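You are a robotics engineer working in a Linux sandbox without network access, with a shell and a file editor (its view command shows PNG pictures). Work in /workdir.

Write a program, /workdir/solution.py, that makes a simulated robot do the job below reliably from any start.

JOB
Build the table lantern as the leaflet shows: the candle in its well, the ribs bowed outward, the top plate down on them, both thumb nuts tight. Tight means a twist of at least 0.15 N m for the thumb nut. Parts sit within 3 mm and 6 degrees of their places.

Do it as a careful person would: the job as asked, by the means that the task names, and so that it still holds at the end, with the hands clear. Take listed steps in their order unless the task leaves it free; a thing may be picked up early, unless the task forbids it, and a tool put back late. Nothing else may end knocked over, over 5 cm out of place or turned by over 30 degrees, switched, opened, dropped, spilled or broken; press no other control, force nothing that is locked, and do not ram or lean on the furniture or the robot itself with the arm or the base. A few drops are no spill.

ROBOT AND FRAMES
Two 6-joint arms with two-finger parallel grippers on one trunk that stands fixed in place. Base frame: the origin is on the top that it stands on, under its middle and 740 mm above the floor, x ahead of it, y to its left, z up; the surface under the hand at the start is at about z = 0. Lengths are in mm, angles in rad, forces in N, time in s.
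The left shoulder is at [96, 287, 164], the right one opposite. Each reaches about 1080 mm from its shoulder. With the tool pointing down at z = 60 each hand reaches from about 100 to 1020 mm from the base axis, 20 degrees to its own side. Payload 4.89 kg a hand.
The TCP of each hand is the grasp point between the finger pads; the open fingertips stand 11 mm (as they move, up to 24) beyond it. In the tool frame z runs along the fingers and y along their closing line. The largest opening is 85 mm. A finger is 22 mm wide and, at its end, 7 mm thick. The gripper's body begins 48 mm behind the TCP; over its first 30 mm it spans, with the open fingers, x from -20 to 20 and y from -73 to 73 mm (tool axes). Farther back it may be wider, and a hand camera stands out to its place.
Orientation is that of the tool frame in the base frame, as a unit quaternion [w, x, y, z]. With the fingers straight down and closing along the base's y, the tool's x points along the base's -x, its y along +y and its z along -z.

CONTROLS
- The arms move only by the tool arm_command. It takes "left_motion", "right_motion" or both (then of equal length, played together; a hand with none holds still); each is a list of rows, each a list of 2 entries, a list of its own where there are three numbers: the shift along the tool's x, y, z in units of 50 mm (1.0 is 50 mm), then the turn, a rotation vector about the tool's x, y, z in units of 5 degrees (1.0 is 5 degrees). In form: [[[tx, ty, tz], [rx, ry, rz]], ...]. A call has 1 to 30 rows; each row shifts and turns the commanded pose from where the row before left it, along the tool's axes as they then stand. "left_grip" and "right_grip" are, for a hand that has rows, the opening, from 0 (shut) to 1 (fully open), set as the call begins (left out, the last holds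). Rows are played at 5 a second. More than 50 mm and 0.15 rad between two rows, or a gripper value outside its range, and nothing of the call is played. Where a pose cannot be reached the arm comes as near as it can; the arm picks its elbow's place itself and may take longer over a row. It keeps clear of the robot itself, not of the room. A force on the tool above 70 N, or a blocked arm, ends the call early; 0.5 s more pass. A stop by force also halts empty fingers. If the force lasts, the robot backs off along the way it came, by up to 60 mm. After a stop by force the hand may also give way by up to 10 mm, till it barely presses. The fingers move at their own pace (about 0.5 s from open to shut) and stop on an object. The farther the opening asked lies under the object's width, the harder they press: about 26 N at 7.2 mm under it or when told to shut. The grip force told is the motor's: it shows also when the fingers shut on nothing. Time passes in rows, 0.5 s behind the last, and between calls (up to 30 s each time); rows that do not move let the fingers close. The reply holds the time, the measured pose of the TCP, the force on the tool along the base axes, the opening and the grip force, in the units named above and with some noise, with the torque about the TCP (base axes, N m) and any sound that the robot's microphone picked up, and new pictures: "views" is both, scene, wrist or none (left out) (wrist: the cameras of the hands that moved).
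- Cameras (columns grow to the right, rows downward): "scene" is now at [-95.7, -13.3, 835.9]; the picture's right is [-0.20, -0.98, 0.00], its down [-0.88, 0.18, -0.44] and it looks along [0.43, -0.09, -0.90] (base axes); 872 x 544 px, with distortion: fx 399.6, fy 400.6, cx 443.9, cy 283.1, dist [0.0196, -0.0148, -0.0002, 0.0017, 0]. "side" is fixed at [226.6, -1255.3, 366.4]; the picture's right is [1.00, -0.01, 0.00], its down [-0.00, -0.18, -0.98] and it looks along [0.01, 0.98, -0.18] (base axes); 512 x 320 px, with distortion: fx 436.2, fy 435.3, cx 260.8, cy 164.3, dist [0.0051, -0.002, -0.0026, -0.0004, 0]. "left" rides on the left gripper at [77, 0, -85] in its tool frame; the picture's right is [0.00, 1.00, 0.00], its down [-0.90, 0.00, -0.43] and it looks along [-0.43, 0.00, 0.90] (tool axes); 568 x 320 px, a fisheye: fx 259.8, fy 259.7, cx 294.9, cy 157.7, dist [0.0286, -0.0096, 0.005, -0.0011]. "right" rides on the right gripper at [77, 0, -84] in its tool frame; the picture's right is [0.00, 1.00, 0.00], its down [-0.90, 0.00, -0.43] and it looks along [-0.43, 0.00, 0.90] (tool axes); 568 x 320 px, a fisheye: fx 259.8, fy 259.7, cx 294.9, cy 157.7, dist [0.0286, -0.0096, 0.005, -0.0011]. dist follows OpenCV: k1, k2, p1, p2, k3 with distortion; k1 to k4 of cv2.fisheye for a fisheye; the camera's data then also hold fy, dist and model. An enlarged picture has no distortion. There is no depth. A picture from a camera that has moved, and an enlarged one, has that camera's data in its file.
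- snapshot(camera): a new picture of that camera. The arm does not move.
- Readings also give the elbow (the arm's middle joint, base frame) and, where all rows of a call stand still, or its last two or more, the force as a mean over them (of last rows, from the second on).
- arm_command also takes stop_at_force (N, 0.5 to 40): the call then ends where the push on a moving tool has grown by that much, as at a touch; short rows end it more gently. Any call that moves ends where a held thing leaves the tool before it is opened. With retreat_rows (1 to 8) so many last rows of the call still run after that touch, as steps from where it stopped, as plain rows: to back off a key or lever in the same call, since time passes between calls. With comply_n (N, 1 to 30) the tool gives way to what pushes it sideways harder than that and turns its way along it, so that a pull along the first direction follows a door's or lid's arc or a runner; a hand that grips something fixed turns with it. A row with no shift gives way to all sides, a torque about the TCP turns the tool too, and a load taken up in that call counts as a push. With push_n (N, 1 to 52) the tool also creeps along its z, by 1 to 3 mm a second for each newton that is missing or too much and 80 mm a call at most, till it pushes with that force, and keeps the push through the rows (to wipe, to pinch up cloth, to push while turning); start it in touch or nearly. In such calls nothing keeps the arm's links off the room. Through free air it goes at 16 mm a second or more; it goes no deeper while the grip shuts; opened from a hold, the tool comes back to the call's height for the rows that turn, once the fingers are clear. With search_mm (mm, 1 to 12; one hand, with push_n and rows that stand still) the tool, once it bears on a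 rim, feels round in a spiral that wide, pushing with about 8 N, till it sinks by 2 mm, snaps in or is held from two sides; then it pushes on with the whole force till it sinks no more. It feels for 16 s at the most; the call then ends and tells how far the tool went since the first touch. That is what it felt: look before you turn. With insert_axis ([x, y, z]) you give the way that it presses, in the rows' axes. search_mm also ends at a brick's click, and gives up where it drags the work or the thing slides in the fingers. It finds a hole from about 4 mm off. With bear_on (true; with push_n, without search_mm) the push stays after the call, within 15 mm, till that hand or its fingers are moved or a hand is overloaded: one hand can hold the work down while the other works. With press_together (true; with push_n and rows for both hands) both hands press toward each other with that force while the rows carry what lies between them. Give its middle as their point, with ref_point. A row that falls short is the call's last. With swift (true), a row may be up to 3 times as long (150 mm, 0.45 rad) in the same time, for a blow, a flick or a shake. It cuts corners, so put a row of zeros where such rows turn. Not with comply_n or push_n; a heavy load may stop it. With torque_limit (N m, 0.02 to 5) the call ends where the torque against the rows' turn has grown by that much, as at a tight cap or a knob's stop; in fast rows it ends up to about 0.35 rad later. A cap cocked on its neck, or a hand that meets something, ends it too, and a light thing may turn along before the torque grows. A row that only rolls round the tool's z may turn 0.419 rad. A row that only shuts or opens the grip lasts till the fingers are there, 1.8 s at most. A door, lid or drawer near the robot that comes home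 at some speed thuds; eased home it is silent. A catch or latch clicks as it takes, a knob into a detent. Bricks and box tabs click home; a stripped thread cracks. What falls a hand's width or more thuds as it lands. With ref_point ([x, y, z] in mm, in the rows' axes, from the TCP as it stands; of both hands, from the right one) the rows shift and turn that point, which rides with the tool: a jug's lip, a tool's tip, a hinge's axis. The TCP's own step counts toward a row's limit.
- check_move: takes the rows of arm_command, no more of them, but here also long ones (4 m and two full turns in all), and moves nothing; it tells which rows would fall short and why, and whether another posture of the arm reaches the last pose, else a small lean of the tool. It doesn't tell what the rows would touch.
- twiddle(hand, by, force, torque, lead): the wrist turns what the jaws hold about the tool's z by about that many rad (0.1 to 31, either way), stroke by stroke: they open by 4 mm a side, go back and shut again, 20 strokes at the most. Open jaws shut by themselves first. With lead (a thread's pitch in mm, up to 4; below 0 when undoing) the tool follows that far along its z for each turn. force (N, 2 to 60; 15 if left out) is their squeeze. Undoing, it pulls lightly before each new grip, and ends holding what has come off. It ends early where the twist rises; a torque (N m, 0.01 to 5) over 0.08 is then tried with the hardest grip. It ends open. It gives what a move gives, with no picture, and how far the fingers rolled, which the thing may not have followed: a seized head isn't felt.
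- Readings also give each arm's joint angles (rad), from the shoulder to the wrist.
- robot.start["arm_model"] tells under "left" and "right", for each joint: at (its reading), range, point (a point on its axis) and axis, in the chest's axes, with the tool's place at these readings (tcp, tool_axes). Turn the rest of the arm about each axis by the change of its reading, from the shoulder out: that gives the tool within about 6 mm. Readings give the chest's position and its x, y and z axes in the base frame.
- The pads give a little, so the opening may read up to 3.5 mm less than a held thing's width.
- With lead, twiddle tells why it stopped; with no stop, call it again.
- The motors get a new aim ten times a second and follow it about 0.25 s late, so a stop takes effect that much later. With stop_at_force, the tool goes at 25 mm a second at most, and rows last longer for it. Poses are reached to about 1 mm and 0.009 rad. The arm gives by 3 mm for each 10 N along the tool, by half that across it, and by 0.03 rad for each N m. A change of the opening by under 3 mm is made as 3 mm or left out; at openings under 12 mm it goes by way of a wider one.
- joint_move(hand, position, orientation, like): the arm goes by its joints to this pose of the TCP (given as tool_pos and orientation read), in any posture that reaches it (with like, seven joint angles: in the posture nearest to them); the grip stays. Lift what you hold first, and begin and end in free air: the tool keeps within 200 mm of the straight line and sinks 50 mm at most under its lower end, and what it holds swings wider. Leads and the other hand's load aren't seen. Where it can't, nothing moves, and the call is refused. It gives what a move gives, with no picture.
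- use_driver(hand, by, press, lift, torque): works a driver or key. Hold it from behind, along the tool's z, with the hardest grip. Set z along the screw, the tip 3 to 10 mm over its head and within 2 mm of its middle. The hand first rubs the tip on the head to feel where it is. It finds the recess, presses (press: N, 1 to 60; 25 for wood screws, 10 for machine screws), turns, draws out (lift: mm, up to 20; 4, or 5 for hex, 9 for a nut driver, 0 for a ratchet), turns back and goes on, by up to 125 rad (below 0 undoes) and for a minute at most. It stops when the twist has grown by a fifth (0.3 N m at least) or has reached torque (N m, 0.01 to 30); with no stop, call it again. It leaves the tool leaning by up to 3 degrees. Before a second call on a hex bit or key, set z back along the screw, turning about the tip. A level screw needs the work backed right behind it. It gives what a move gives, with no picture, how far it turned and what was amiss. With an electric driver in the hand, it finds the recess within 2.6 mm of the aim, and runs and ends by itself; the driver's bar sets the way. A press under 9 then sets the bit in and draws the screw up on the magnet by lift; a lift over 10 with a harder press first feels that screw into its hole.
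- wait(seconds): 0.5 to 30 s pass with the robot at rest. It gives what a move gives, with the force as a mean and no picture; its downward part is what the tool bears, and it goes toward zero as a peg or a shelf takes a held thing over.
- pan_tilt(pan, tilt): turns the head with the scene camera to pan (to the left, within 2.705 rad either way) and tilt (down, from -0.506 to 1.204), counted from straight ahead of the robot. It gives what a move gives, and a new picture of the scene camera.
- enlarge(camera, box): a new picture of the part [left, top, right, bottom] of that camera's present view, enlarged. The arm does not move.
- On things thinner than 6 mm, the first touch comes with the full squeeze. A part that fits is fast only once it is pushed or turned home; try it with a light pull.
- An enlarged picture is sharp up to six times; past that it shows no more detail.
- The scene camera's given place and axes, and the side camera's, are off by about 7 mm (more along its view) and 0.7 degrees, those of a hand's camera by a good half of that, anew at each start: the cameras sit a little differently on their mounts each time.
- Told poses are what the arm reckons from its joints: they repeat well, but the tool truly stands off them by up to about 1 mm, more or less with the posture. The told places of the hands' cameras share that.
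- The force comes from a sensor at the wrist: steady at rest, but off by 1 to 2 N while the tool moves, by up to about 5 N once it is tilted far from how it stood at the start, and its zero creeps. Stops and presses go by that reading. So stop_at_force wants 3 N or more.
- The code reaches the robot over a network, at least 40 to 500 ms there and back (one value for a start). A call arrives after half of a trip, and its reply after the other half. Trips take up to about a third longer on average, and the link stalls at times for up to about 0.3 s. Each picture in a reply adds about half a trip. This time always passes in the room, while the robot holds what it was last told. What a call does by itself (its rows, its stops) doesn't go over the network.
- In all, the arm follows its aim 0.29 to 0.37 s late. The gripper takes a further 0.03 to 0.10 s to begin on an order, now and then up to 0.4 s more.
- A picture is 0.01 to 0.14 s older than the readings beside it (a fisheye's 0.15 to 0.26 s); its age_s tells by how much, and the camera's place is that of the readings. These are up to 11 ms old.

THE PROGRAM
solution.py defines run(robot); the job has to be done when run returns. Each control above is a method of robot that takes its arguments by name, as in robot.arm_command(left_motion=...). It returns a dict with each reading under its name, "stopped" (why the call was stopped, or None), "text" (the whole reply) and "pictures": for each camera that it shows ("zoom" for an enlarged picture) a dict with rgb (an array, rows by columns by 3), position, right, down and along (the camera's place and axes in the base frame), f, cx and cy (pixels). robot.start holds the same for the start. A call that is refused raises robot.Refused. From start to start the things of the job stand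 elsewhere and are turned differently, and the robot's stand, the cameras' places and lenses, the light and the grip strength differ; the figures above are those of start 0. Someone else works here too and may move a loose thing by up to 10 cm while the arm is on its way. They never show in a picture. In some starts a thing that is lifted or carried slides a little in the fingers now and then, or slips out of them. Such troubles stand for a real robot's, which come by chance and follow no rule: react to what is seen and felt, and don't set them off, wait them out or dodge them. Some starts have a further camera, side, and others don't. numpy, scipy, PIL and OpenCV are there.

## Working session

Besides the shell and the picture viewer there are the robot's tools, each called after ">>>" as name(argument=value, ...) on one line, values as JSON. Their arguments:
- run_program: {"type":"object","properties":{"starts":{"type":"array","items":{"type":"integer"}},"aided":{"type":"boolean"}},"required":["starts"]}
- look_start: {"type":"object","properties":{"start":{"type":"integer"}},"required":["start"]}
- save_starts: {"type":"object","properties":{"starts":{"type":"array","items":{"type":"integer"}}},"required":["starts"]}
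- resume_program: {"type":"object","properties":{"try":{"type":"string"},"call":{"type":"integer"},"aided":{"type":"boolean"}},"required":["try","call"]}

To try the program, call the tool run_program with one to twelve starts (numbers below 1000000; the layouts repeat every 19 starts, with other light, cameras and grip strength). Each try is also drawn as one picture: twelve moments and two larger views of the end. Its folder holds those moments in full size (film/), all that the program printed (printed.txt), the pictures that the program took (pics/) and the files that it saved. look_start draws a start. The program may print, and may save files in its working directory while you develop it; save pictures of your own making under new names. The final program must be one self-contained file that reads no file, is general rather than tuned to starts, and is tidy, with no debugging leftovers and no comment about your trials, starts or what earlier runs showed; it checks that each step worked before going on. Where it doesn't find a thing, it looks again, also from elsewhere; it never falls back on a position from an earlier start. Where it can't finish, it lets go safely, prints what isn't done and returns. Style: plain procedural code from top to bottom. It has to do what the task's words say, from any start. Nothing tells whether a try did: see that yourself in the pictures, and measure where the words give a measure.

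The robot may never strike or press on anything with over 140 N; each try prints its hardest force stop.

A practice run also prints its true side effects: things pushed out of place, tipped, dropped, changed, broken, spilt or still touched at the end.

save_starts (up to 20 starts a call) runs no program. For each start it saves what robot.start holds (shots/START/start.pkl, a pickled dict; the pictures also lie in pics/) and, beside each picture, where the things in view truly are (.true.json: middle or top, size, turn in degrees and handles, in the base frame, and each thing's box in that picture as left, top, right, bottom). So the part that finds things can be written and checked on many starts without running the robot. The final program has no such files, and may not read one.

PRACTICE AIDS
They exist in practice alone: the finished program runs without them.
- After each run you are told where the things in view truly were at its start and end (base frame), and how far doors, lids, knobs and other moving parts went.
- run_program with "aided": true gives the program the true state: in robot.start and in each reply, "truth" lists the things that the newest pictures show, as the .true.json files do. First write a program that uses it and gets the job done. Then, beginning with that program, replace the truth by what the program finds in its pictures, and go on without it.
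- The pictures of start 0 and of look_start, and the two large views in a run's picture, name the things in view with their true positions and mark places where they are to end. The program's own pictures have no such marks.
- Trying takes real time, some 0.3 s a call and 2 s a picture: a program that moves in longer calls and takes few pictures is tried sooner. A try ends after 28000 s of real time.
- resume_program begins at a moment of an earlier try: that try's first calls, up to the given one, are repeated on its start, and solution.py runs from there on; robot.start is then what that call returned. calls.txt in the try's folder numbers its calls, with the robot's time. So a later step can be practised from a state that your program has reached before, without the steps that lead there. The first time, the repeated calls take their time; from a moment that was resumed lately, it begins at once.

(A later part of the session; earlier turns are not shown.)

```bash
cd /workdir; cat src/p5_do.py
```

```text
# ---------------------------------------------------------------- choosing a grasp

ENTRY = {'rib': TENON, 'top': ROD_TOP - BASE_TOP - RIB_HEIGHT, 'candle': BASE_TOP - WELL_FLOOR,
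         'nut': ROD_TOP - PLATE_TOP}                             # how far it goes in, or down the rods
PROUD = {'rib': 2.5, 'top': 2.5, 'candle': 2.5, 'nut': 9}        # how far above its seat it may stay when put
LOOK_FROM = {'rib': 75, 'top': 130, 'candle': 110, 'nut': 60}    # how far behind its grasp the hand looks at it
NUT_GRASP = shift(z=29) @ turn(z=np.pi / 12) @ DOWN


def opening(kind, grasp):
    return grip_width(kind, grasp) + {'rib': 11, 'top': 24, 'candle': 16, 'nut': 14}[kind]


def usual_grasps(kind):
    """Ways to take a standing part from above: the tool's pose in the part's frame."""
    if kind == 'rib':
        return [shift(out, 0, RIB_HEIGHT - depth) @ DOWN for out, depth in ((20, 15), (20, 10), (14, 2), (8, -7))]
    if kind == 'top':
        return [shift(z=36) @ turn(z=yaw) @ DOWN for yaw in (-np.pi / 2, np.pi / 2)]
    return [turn(z=yaw) @ (shift(z=40) @ DOWN if kind == 'candle' else above(NUT_GRASP, -3)) for yaw in ALL_ROUND]


def pinches(kind):
    """Where fingers can shut on a part: a point between them, their closing line, and how far they reach below the point."""
    if kind == 'rib':
        heights = np.array([5, 15, 30, 45, 56, 75, 90, 105, 115])
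        middles = rib_line(0, heights)
        across = unit(np.cross([0, 1, 0], rib_line(0, heights + 1) - middles))
        return ([(middle, [0, 1, 0], reach) for middle in middles for reach in (5, 14)]
                + [(middle, line, reach) for middle, line in zip(middles, across) for reach in (2, 8)])
    if kind == 'top':
        return [([0, 0, 36], [1, 0, 0], 24)]
    if kind == 'candle':
        return [([0, 0, z], line, reach) for line in polygon(1, 12)[:6] for z, reach in ((32, 15), (25, 8))]
    return [([0, 0, 10.5], line, reach) for line in polygon(1, 24)[1:12:2] for reach in (3.3, 8.5)]


def other_grasps(kind, pose):
    """Ways to take a part however it lies, also with the hand aslant."""
    grasps = []
    for point, line, reach in pinches(kind):
        for y in np.outer([1, -1], pose[:3, :3] @ line):
            z = unit(y[2] * y - UP)
            steep = shift(*apply(pose, point))
            steep[:3, :3] = np.c_[np.cross(y, z), y, z]
            for tilt in (0, 0.4, -0.4, 0.8, -0.8) if abs(y[2]) < 0.75 else ():
                aside = -11 * tilt / 0.8   # the more aslant, the more it is the finger's corner that reaches down
                grasp = inverse(pose) @ steep @ shift(z=reach - (11 - abs(aside)) * abs(np.sin(tilt))) @ turn(y=tilt)
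                grasps.append(grasp @ shift(-aside, 0, -finger_tip(grip_width(kind, grasp))))
    return grasps


def covered(name, seat):
    """Whether another part lies in this one's way into the seat."""
    own = placed(things['base']['pose'] @ seat, BALLS[things[name]['kind']])
    others = [placed(thing['pose'], BALLS[thing['kind']]) for other, thing in things.items() if other != name and 'seat' not in thing]
    return any((cdist(own[:, :2], balls[:, :2]) - own[:, 3:] - balls[:, 3]).min() < 0 for balls in others if balls[:, 2].max() > BASE_TOP)


def room_to_put(hand, name, grasp, seats):
    """The hand's clearance at each seat (in the base's frame). Parts are put only with the hand about upright."""
    if grasp[2, 2] > -0.93:
        return np.full(len(seats), -1000)
    goals = things['base']['pose'] @ np.array(seats) @ grasp
    spare = rooms_at(hand, goals, opening(things[name]['kind'], grasp), (0, 30, 80), skip=[name])
    return np.where([covered(name, seat) for seat in seats], -1000, spare)


def righting_tilt(grasp):
    """The hand's tilt about its closing line at which a part in this grasp is upright."""
    return np.arctan2(grasp[2, 0], -grasp[2, 2])


def passable(kind, grasp):
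    """Whether the other hand can take the part over: a rib, if this grasp leaves its top free."""
    return kind == 'rib' and grasp[2, 3] + finger_tip(6) * grasp[2, 2] < 65


def best_to_put(hand, name, seats):
    """The usual grasp with which this hand can best put the part, and its clearance then."""
    options = [(grasp, room_to_put(hand, name, grasp, seats).max()) for grasp in usual_grasps(things[name]['kind'])]
    return max(options, key=lambda option: min(option[1], 6) - option[0][2, 3] / 4 + 100 * (option[1] > 1))


def grasp_merit(hand, name, grasp, seats, other_can_put):
    """How good it is to take the part like this. A grasp that needs changing before the part is put counts less."""
    kind, goal = things[name]['kind'], things[name]['pose'] @ grasp
    take_room = rooms_at(hand, goal, opening(kind, grasp), (0, 30, 60), (20, 45, LOOK_FROM[kind]), [name])[0]
    if take_room < 1:
        return -np.inf
    lowest = goal[2, 3] + finger_tip(0) * goal[2, 2] - 11 * abs(goal[2, 0])
    merit = min(take_room, 15) / 3 - (lowest - things[name]['pose'][2, 3]) / 2 - effort(hand, behind(goal, 75))[0] / 2
    put_room = room_to_put(hand, name, grasp, seats).max()
    if put_room > 1 and (kind != 'nut' or grasp[2, 2] < -0.99):
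        return merit + min(put_room, 6)
    if kind != 'rib':
        return merit - 20 - 6 * righting_tilt(grasp)**2
    if passable(kind, grasp):
        return merit - 50 + 30 * other_can_put + 10 * goal[2, 2]**2 - abs(grasp[2, 3] - 45) / 10
    return -np.inf if standing(things[name]['pose']) else merit - 80


def choose(kind, seats, whim):
    """The hand, the part and the grasp to take next, or None. The larger the whim, the more the choice is left to chance."""
    fallen = [name for name in loose(kind) if not standing(things[name]['pose'])]
    rounds = [(fallen, True), ([name for name in loose(kind) if name not in fallen], False), (loose(kind), True)]
    can_put = {hand: kind == 'rib' and best_to_put(hand, loose(kind)[0], vacant(kind))[1] > 1 for hand in HANDS}
    for names, aslant in rounds:
        options = [(grasp_merit(hand, name, grasp, seats, can_put[OTHER[hand]]) + whim * dice.normal(), hand, name, grasp) for name in names
                   for grasp in (other_grasps(kind, things[name]['pose']) if aslant else usual_grasps(kind)) for hand in HANDS]
        for merit, hand, name, grasp in sorted(options, key=lambda option: -option[0])[:8]:
            goal = things[name]['pose'] @ grasp
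            if merit > -np.inf and plan(hand, behind(goal, LOOK_FROM[kind]), [goal, above(goal, 60)], opening(kind, grasp)):
                return hand, name, grasp
    return None


# ---------------------------------------------------------------- taking and putting

def align(robot, hand, goal, tool=None, point=(0, 0, 0)):
    """Nudges the hand until a point of the tool's frame stands where it is to be at the goal pose."""
    for _ in range(5):
        pose = tool_pose(hand)
        if tool is not None:
            pose[:3, :3] = tool[:3, :3]
        error = apply(goal, point) - apply(pose, point)
        if (abs(error) < [0.55, 0.55, 0.9]).all():
            break
        slide(robot, hand, shift(*error * 0.8) @ arms[hand]['aim'], 10)


def grab(robot, hand, name, grasp):
    """Goes to a part, looks at it and shuts the fingers on it."""
    arm, kind = arms[hand], things[name]['kind']
    goal, width = things[name]['pose'] @ grasp, opening(kind, grasp)
    set_fingers(robot, hand, width)
    passed = arms[OTHER[hand]]['load'] == name
    go(robot, hand, behind(goal, LOOK_FROM[kind]), [goal] if passed else [goal, above(goal, 60)], alone=passed)
    examine(robot, hand, name)
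    goal = things[name]['pose'] @ grasp
    if rooms_at(hand, goal, width, backs=(20, 50), skip=[name])[0] < 0:
        raise Trouble(f'no room to take the {name}')
    slide(robot, hand, behind(goal, 50))
    align(robot, hand, behind(goal, 50))
    if slide(robot, hand, behind(arm['aim'], -50), 8, stop_at_force=10) and apart(tool_pose(hand), goal)[0] > 3:
        things[name]['lost'] = True
        raise Trouble(f'the fingers met something on the way to the {name}')
    set_fingers(robot, hand, 0)
    hold = inverse(tool_pose(hand)) @ things[name]['pose']
    arm.update(load=name, hold=shift(y=-(hold @ grasp)[1, 3]) @ hold, mishaps=0)


def take(robot, hand, name, grasp):
    grab(robot, hand, name, grasp)
    check_load(robot, hand)
    slide(robot, hand, above(arms[hand]['aim'], 15), 4)
    slide(robot, hand, above(arms[hand]['aim'], 45), 15)


def let_go(robot, hand):
    """Opens the fingers round the part, and draws them off it."""
    arm = arms[hand]
    kind = things[arm['load']]['kind']
    arm['load'] = None
    set_fingers(robot, hand, opening(kind, inverse(arm['hold'])))
    slide(robot, hand, behind(arm['aim'], 40), 10)
    slide(robot, hand, behind(arm['aim'], LOOK_FROM[kind] - 40))


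def line_up(robot, hand, seat):
    """Brings the part to just above where it enters its seat (in the base's frame)."""
    arm = arms[hand]
    name = arm['load']
    kind = things[name]['kind']

    def goal(height):
        pose = things['base']['pose'] @ seat @ inverse(arm['hold'])
        if rooms_at(hand, pose, grip_width(kind, inverse(arm['hold'])), skip=[name])[0] < -1:
            raise Trouble(f'no room to put the {name} as it sits in the fingers')
        return above(pose, ENTRY[kind] + height)

    for height in (8, 2):
        check_load(robot, hand)
        examine_lantern(robot, hand)
        slide(robot, hand, goal(height), 10)
    tool = check_load(robot, hand)
    align(robot, hand, goal(2), tool, arm['hold'][:3, 3])


def put(robot, hand, seat):
    """Lowers the part into its seat until it is felt and seen to be in."""
    arm = arms[hand]
    name = arm['load']
    kind = things[name]['kind']
    goal = above(things['base']['pose'] @ seat, ENTRY[kind]) @ inverse(arm['hold'])
    beside = [above(goal, 45) @ shift(y=aside) for aside in (9, -9)]   # from where the seat shows next to the part
    go(robot, hand, beside[np.minimum(rooms_at(hand, beside, arm['width'], load=load_balls(hand)), 8).argmax()], [goal])
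    for offset in ((0, 0), (0, 0), (1.8, 0), (-1.8, 0), (0, 1.5), (0, -1.5), (3.5, 0), (-3.5, 0)):
        line_up(robot, hand, seat @ shift(*offset))
        touched = slide(robot, hand, above(arm['aim'], -ENTRY[kind] - 10), 1.5, stop_at_force=6)
        check_load(robot, hand)
        height = things[name]['pose'][2, 3] - seat[2, 3]
        if touched and height < PROUD[kind]:
            return
        slide(robot, hand, above(arm['aim'], ENTRY[kind] + 20 - height), 5)
    raise Trouble(f'the {name} does not go home')


def take_note_of_seat(name):
    """Counts a part as installed if, as last seen, it sits in a vacant seat."""
    thing = things[name]
    kind = thing['kind']
    placing = inverse(things['base']['pose']) @ thing['pose']
    for seat in vacant(kind):
        off = inverse(seat) @ placing
        turned = abs(yaw_of(nearest_turn(off, kind, np.eye(4))))
        if np.hypot(*off[:2, 3]) < 2.5 and abs(off[2, 3]) < PROUD[kind] and off[2, 2] > np.cos(0.08) and (turned < 0.08 or kind == 'nut'):
            thing['seat'] = seat @ shift(z=off[2, 3]) @ turn(z=yaw_of(off)) if kind == 'nut' else seat
            thing['pose'] = things['base']['pose'] @ thing['seat']
            return


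def check_seat(robot, hand, name):
    """Makes sure that a part that was let go sits in its seat."""
    thing = things[name]
    thing['lost'] = True
    examine_lantern(robot, hand)
    thing['pose'], sure = measure(robot, hand, name, [2, 2, 3, 0.03, 0.03, 0.03], 2)
    if sure:
        thing['lost'] = False
        take_note_of_seat(name)
    if 'seat' not in thing:
        raise Trouble(f'the {name} does not sit right')


# ---------------------------------------------------------------- changing a grasp

def open_space(hand, points, skip=()):
    """How far each point is from anything else, from the walls and from the table's edges."""
    balls = obstacles(hand, None, skip)
    return np.c_[cdist(points, balls[:, :3]) - balls[:, 3], room['walls'] - points[:, :2], points[:, :2] - TABLE[::2]].min(1)


def set_down(robot, hand):
    """Sets the part down on a free spot of the table: upright if it can stand and the grasp allows it, or else lying.
    There has to be room for the hand to take it again from the side that serves best."""
    arm = arms[hand]
    name = arm['load']
    kind, grasp = things[name]['kind'], inverse(arm['hold'])
    load, upright, width = placed(arm['hold'], BALLS[kind]), righting_tilt(grasp), opening(kind, grasp)
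    middle = things['base']['pose'][:3, 3]
    spots = ground((120, 520, middle[1] - 330, middle[1] + 330), 25, 0).reshape(-1, 3)
    merits = np.minimum(open_space(hand, spots), SIZE[kind] + 100) - 0.1 * np.linalg.norm(spots - [330, middle[1], 0], axis=1)
    for tilt in [tilt for tilt in (upright, upright - np.sign(upright) * np.pi / 2, 0)[kind == 'rib':] if abs(tilt) < 1.25]:
        tool, again = turn(y=tilt) @ DOWN, turn(y=-tilt - np.clip(upright - tilt, -0.8, 0.8) * (kind != 'rib'))
        outer = placed(tool, np.vstack([load, with_radius(rectangle(22, arm['width'], finger_tip(0)), 0)]))
        tool = shift(*-outer[:, :2].mean(0), -(outer[:, 2] - outer[:, 3]).min()) @ tool
        for index in np.argsort(3 * dice.normal(size=len(spots)) - merits)[:80]:
            goals = np.array([shift(*spots[index]) @ turn(z=yaw) @ tool for yaw in ALL_ROUND])
            spare = rooms_at(hand, goals, width, (6, 60), (40, LOOK_FROM[kind]), [name], load)
            later = rooms_at(hand, above(goals @ again, 15), width, (0, 60), [LOOK_FROM[kind]], [name])
            goal = goals[(np.minimum(spare, 20) + later.clip(0, 10) - effort(hand, goals)).argmax()]
            routes = spare.max() > 8 and plan(hand, above(goal, 60), [above(goal, 6)])
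            if routes:
                drive(robot, routes)
                slide(robot, hand, above(goal, -40), 3, stop_at_force=5)
                things[name]['pose'] = at_rest(kind, things[name]['pose'], 10)
                return let_go(robot, hand)
    raise Trouble(f'nowhere to set the {name} down')


def touches(spots):
    """Poses in which the shut fingers, aslant, have their tips at these spots."""
    return np.array([shift(*spot) @ turn(z=heading) @ turn(y=tilt) @ DOWN @ turn(z=spin) @ shift(z=-finger_tip(0))
                     for spot in spots for heading in ALL_ROUND for tilt in (0.35, 0.55, 0.75) for spin in ALL_ROUND[::3]])


def draw_out(robot, whim, name):
    """Draws a part that no hand can get at into the open, under the shut fingertips."""
    thing = things[name]
    own, middle = placed(thing['pose'], BALLS[thing['kind']]), apply(thing['pose'], MIDDLE[thing['kind']])
    middle[2] = (own[:, 2] + own[:, 3])[np.hypot(*(own[:, :2] - middle[:2]).T) < 15].max()
    options = []
    for hand in HANDS:
        poses = touches([middle])
        poses = poses[rooms_at(hand, poses, 0, (2, 40), skip=[name]) > -3]
        for way in polygon(70, 12):
            gaps = [(open_space(hand, own[:, :3] + share * way, [name]) - own[:, 3]).min() for share in np.linspace(0, 1, 8)]
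            if min(gaps) > min(gaps[0], 0) - 2:
                spare = np.min([rooms_at(hand, shift(*share * way) @ poses, 0, [2], skip=[name]) for share in (0, 0.3, 0.6, 1)], axis=0)
                options += [(min(gaps[-1], 60) / 3 + min(gap, 10) + whim * dice.normal(), hand, pose, way) for pose, gap in zip(poses, spare) if gap > -3]
    for _, hand, pose, way in sorted(options, key=lambda option: -option[0])[:8]:
        set_fingers(robot, hand, 0)
        routes = plan(hand, above(pose, 40), [pose])
        if routes:
            drive(robot, routes)
            slide(robot, hand, above(pose, -8), 2, stop_at_force=4)
            slide(robot, hand, above(arms[hand]['aim'], -1.5))
            slide(robot, hand, shift(*way) @ arms[hand]['aim'], 4, stop_at_force=12)
            thing.update(pose=shift(*way) @ thing['pose'], lost=True)
            return recover(robot)
    raise Trouble(f'neither hand can get at the {name}')


def hand_over(robot, giver):
    """Passes a rib to the other hand, which takes it by its top."""
    taker, name = OTHER[giver], arms[giver]['load']
    held = inverse(arms[giver]['hold'])
    grasp = best_to_put(taker, name, vacant('rib'))[0]
    between = unit(held[:3, 2] + grasp[:3, 2])
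    tipped = turn(*unit(np.cross(UP, between)) * np.arccos(-between[2])) @ shift(-16, 0, -RIB_HEIGHT / 2)
    middle = things['base']['pose'][:3, 3]
    spots = np.vstack([ground((230, 480, middle[1] - 300, middle[1] + 301), 75, z).reshape(-1, 3) for z in (130, 220, 310)])
    poses = np.array([shift(*spot) @ turn(z=yaw) @ tipped for spot in spots for yaw in ALL_ROUND])
    poses = poses[rooms_at(taker, poses @ grasp, 17, (0, 40), [LOOK_FROM['rib']], [name]) > 12]
    poses = poses[rooms_at(giver, poses @ held, 33, backs=[LOOK_FROM['rib']], load=load_balls(giver)) > 12]
    merits = (np.minimum(np.linalg.norm(poses[:, :2, 3] - middle[:2], axis=1), 200) - poses[:, 2, 3]) / 60
    merits += 0.3 * dice.normal(size=len(poses)) - effort(giver, poses @ held) / 2
    for pose in poses[np.argsort(-merits)]:
        joints = joints_for(taker, [behind(pose @ grasp, back) for back in (0, 40, LOOK_FROM['rib'])])
        spare = clearance(taker, joints, arm_balls(giver, joints_for(giver, pose @ held)[0]), 17)
        routes = (spare > [0, 12, 12]).all() and plan(giver, pose @ held)
        if routes:
            drive(robot, routes)
            check_load(robot, giver)
            grab(robot, taker, name, grasp)
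            if not holds(taker):
                raise Trouble(f'the {taker} hand has missed the {name}')
            let_go(robot, giver)
            check_load(robot, taker)
            return
    raise Trouble(f'the hands cannot meet to pass the {name}')


def install(robot, whim, kind):
    """Takes a part of this kind and puts it into a vacant seat, or changes the grasp on it first."""
    seats = vacant(kind, SEATS[kind][:3] if kind == 'rib' else None) or vacant(kind)   # the ribs of one side come first
    if not any(arms[hand]['load'] for hand in HANDS):
        choice = choose(kind, seats, whim)
        low = [name for name in loose(kind) if kind == 'nut' or not standing(things[name]['pose'])]
        if not choice and not low:
            raise Trouble(f'neither hand can get at the {kind}')
        if not choice:
            return draw_out(robot, whim, dice.choice(low))
        take(robot, *choice)
    hand = next(hand for hand in HANDS if arms[hand]['load'])
    arm = arms[hand]
    name, grasp = arm['load'], inverse(arm['hold'])
    if arm['mishaps'] > 1 or room_to_put(hand, name, grasp, seats).max() <= 0:
        seats = vacant(kind)
    spare = room_to_put(hand, name, grasp, seats)
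    if arm['mishaps'] < 3 and spare.max() > 0:
        merits = np.minimum(spare, 6) - effort(hand, things['base']['pose'] @ np.array(seats) @ grasp) / 10
        put(robot, hand, seats[(merits + (spare > 0) * whim * dice.random(len(seats))).argmax()])
        let_go(robot, hand)
        check_seat(robot, hand, name)
    elif arm['mishaps'] < 3 and passable(kind, grasp) and best_to_put(OTHER[hand], name, seats)[1] > 1:
        hand_over(robot, hand)
    else:
        set_down(robot, hand)


# ---------------------------------------------------------------- the nuts

def note_nut(name, pose):
    """Takes the height and the turn of a nut on its rod from this pose."""
    thing = things[name]
    placing = inverse(things['base']['pose']) @ pose
    thing['seat'] = shift(*thing['seat'][:2, 3], placing[2, 3]) @ turn(z=yaw_of(placing))
    thing['pose'] = things['base']['pose'] @ thing['seat']


def grip_nut(robot, hand, name, like):
    """Shuts the fingers on two flats of a nut that is on its rod, with the hand turned about like this."""
    thing = things[name]
    pose, sure = measure(robot, hand, name, [2, 2, 3, 0.01, 0.01, 0.2], 2)
    if not sure:
        things['top']['lost'] = True
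        things[name] = dict(kind='nut', pose=thing['pose'], lost=True)
        raise Trouble(f'cannot see the {name} on its rod')
    note_nut(name, pose)
    thing['pose'] = level(pose)
    carry_along(name)
    goal = nearest_turn(thing['pose'], 'nut', like @ inverse(NUT_GRASP)) @ NUT_GRASP
    slide(robot, hand, goal, 10)
    align(robot, hand, goal)
    set_fingers(robot, hand, 0)
    if abs(readings[hand + '_width'] - grip_width('nut', NUT_GRASP)) > 4:
        raise Trouble(f'the fingers have missed the {name}')


def free_stroke(hand, name):
    """The longest run of poses through which this hand can roll while it holds the nut."""
    joints = joints_for(hand, things[name]['pose'] @ NUT_GRASP)[0]
    poses = posture(hand, [[*joints[:5], arms[hand]['side'] * roll] for roll in np.linspace(-2.6, 2.85, 21)])[0]
    free = rooms_at(hand, poses, 39, (0, 60), skip=[name]) > 1
    return poses[max((run[free[run]] for run in np.split(np.arange(len(free)), np.flatnonzero(~free))), key=len)]


def screw_down(robot, whim, name):
    """Screws a nut down its rod, stroke by stroke, until it meets the top plate."""
    thing = things[name]
    strokes = {hand: free_stroke(hand, name) for hand in HANDS}
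    hand = max(HANDS, key=lambda hand: len(strokes[hand]) - effort(hand, thing['pose'] @ NUT_GRASP)[0] + 3 * whim * dice.normal())
    if len(strokes[hand]) < 6:
        raise Trouble(f'no room to turn the {name}')
    arm, (first, last) = arms[hand], wrist_roll(hand, strokes[hand][[0, -1]])
    set_fingers(robot, hand, 39)
    go(robot, hand, above(strokes[hand][0], 60), strokes[hand][::2])
    examine_lantern(robot, hand)
    for _ in range(int(75 / (last - first))):
        grip_nut(robot, hand, name, arm['aim'])
        hold, near = inverse(tool_pose(hand)) @ thing['pose'], thing['pose'][2, 3] < PLATE_TOP + 1.7
        stopped = roll(robot, hand, last, 0.15 if near else 0.3, push_n=3 if near else 6, torque_limit=0.1)
        note_nut(name, tool_pose(hand) @ hold)
        set_fingers(robot, hand, 39)
        if stopped and near:
            thing['down'] = True
            slide(robot, hand, above(arm['aim'], 60), 15)
            return examine_lantern(robot, hand)
        slide(robot, hand, above(arm['aim'], 2))
        roll(robot, hand, first)
    raise Trouble(f'the {name} does not run down')


def working_poses(name, whim):
    """Ways to tighten a nut, the best first: the hand that turns it, the pose from which it does,
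    and the pose in which the other hand bears on the top plate."""
    nut, top = things[name]['pose'], things['top']['pose']
    side = -np.sign((inverse(top) @ nut)[0, 3])
    rests = touches(apply(top, [[28 * side, 48, 6], [28 * side, -48, 6]]))
    grips = np.array([level(nut) @ turn(z=-yaw) @ NUT_GRASP for yaw in ALL_ROUND])
    options = []
    for hand in HANDS:
        other = OTHER[hand]
        alone = rooms_at(other, rests, 0, (25, 200))
        free, alone = rests[alone > 5], alone[alone > 5]
        joints, rolls = joints_for(other, above(free, 25)), wrist_roll(hand, grips)
        spare = np.array([clearance(other, joints, arm_balls(hand, posture), 0) for posture in joints_for(hand, grips)])
        spare = np.min([np.roll(spare, -step, 0) for step in range(-1, 5)], axis=0)
        spare[(rolls < -2.7) | (rolls > 1.1) | (rooms_at(hand, grips, 39, (3, 60), skip=[name]) < 0)] = -1
        for rest, gap, gaps in zip(free, alone, spare.T):
            if gaps.max() > 5:
                merit = min(gaps.max(), 35) + min(gap, 20) - 15 * rest[2, 2] - effort(other, rest)[0] + 3 * whim * dice.normal()
                options.append((merit, hand, grips[gaps.argmax()], rest))
    return [option[1:] for option in sorted(options, key=lambda option: -option[0])]


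def tighten(robot, whim, name):
    """One hand bears on the top plate, so that the lantern cannot turn, while the other twists the nut tight."""
    for hand in HANDS:
        set_fingers(robot, hand, 39)
    options = working_poses(name, whim)
    if not options:
        raise Trouble(f'the hands cannot both get at the {name}')
    hand, grip, rest = options[0]
    other = OTHER[hand]
    set_fingers(robot, other, 0)
    go(robot, hand, above(grip, 60), [grip])
    examine_lantern(robot, hand)
    go(robot, other, above(rest, 25), alone=True)
    if not slide(robot, other, above(rest, -8), 2, stop_at_force=5):
        raise Trouble('the fingers do not find the top plate')
    slide(robot, other, above(arms[other]['aim'], -4), 1)
    for twist in (0.24, 0.24, 0.24, 0.2, 0.2, 0.17):
        grip_nut(robot, hand, name, grip)
        reply = note(robot.twiddle(hand=hand, by=1.5, lead=PITCH, torque=twist, force=60))
        arms[hand].update(aim=tool_pose(hand), width=readings[hand + '_width'])
        set_fingers(robot, hand, 39)
        slide(robot, hand, above(arms[hand]['aim'], 60), 15)
        if 'rose to the torque asked for' in reply['text'].lower() + (reply['stopped'] or ''):
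            things[name]['tight'] = True
            slide(robot, other, above(arms[other]['aim'], 30), 10)
            return
    raise Trouble(f'the {name} does not get tight')


# ---------------------------------------------------------------- the job

def free_hands(robot):
    """Notes what has been dropped, opens the empty hands and lifts both."""
    for hand in HANDS:
        arm = arms[hand]
        if arm['load'] and not holds(hand):
            things[arm['load']]['lost'] = True
            arm['load'] = None
        if not arm['load'] and readings[hand + '_gripper_force'] > 5 and readings[hand + '_width'] > 2:
            set_fingers(robot, hand, min(readings[hand + '_width'] + 14, 85))
    for hand in sorted(HANDS, key=lambda hand: arms[hand]['load'] is not None):
        arm = arms[hand]
        if not arm['load'] and arm['aim'][2, 2] > -0.95 and rooms_at(hand, behind(arm['aim'], 50), arm['width'])[0] > 0:
            slide(robot, hand, behind(arm['aim'], 50), 15)
        rise(robot, hand, min(arm['aim'][2, 3] + 180, 280))
        if not arm['load'] and clearance(hand, joints_now(hand), obstacles(hand, joints_now(OTHER[hand])), 85)[0] > 10:
            set_fingers(robot, hand, 85)


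def recover(robot):
    """After a mishap: frees the hands, and finds whatever has been dropped or moved."""
    free_hands(robot)
    for hand in HANDS:
        arms[hand]['mishaps'] += 1
    held = [arms[hand]['load'] for hand in HANDS]
    for name in [name for name in things if things[name].get('lost') and name not in held]:
        find_again(robot, name)
        if 'seat' not in things[name]:
            take_note_of_seat(name)


def clear_away(robot, whim):
    """Sets down whatever is still held, and takes the hands clear."""
    for thing in things.values():
        thing['lost'] = False
    free_hands(robot)
    for hand in HANDS:
        if arms[hand]['load']:
            set_down(robot, hand)
            return False
    return True


def persist(robot, step, *arguments):
    """Repeats a step until it says that it is done, and puts things right after each mishap. Returns whether it is done."""
    mishaps, upset = 0, False
    for _ in range(16):
        try:
            if upset:
                recover(robot)
            upset = False
            if step(robot, max(mishaps - 1, 0), *arguments):
                return True
        except (Trouble, robot.Refused) as trouble:
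            print(trouble)
            mishaps, upset = mishaps + 1, True
    return False


def to_do():
    """The steps that are left, in the leaflet's order: words for each, its function and what it deals with."""
    seated = [thing['kind'] for thing in things.values() if 'seat' in thing]
    steps = [(f'putting a {kind} in its place', install, kind)
             for kind in ('candle', 'rib', 'top', 'nut') for _ in range(PARTS[kind] - seated.count(kind))]
    for words, step, mark in (('screwing down', screw_down, 'down'), ('tightening', tighten, 'tight')):
        steps += [(f'{words} {name}', step, name) for name in ('nut 1', 'nut 2') if mark not in things.get(name, {})]
    return steps


def make_headway(robot, whim, left):
    """Does the next step, unless fewer than so many are left. Returns whether that is so by then."""
    if len(to_do()) >= left:
        _, step, subject = to_do()[0]
        step(robot, whim, subject)
    return len(to_do()) < left


def run(robot):
    get_ready(robot)
    going = persist(robot, survey)
    while going and to_do():
        going = persist(robot, make_headway, len(to_do()))
    persist(robot, clear_away)
    print('Not done: ' + ', '.join(step[0] for step in to_do()) if to_do() else 'The lantern is built.')
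```

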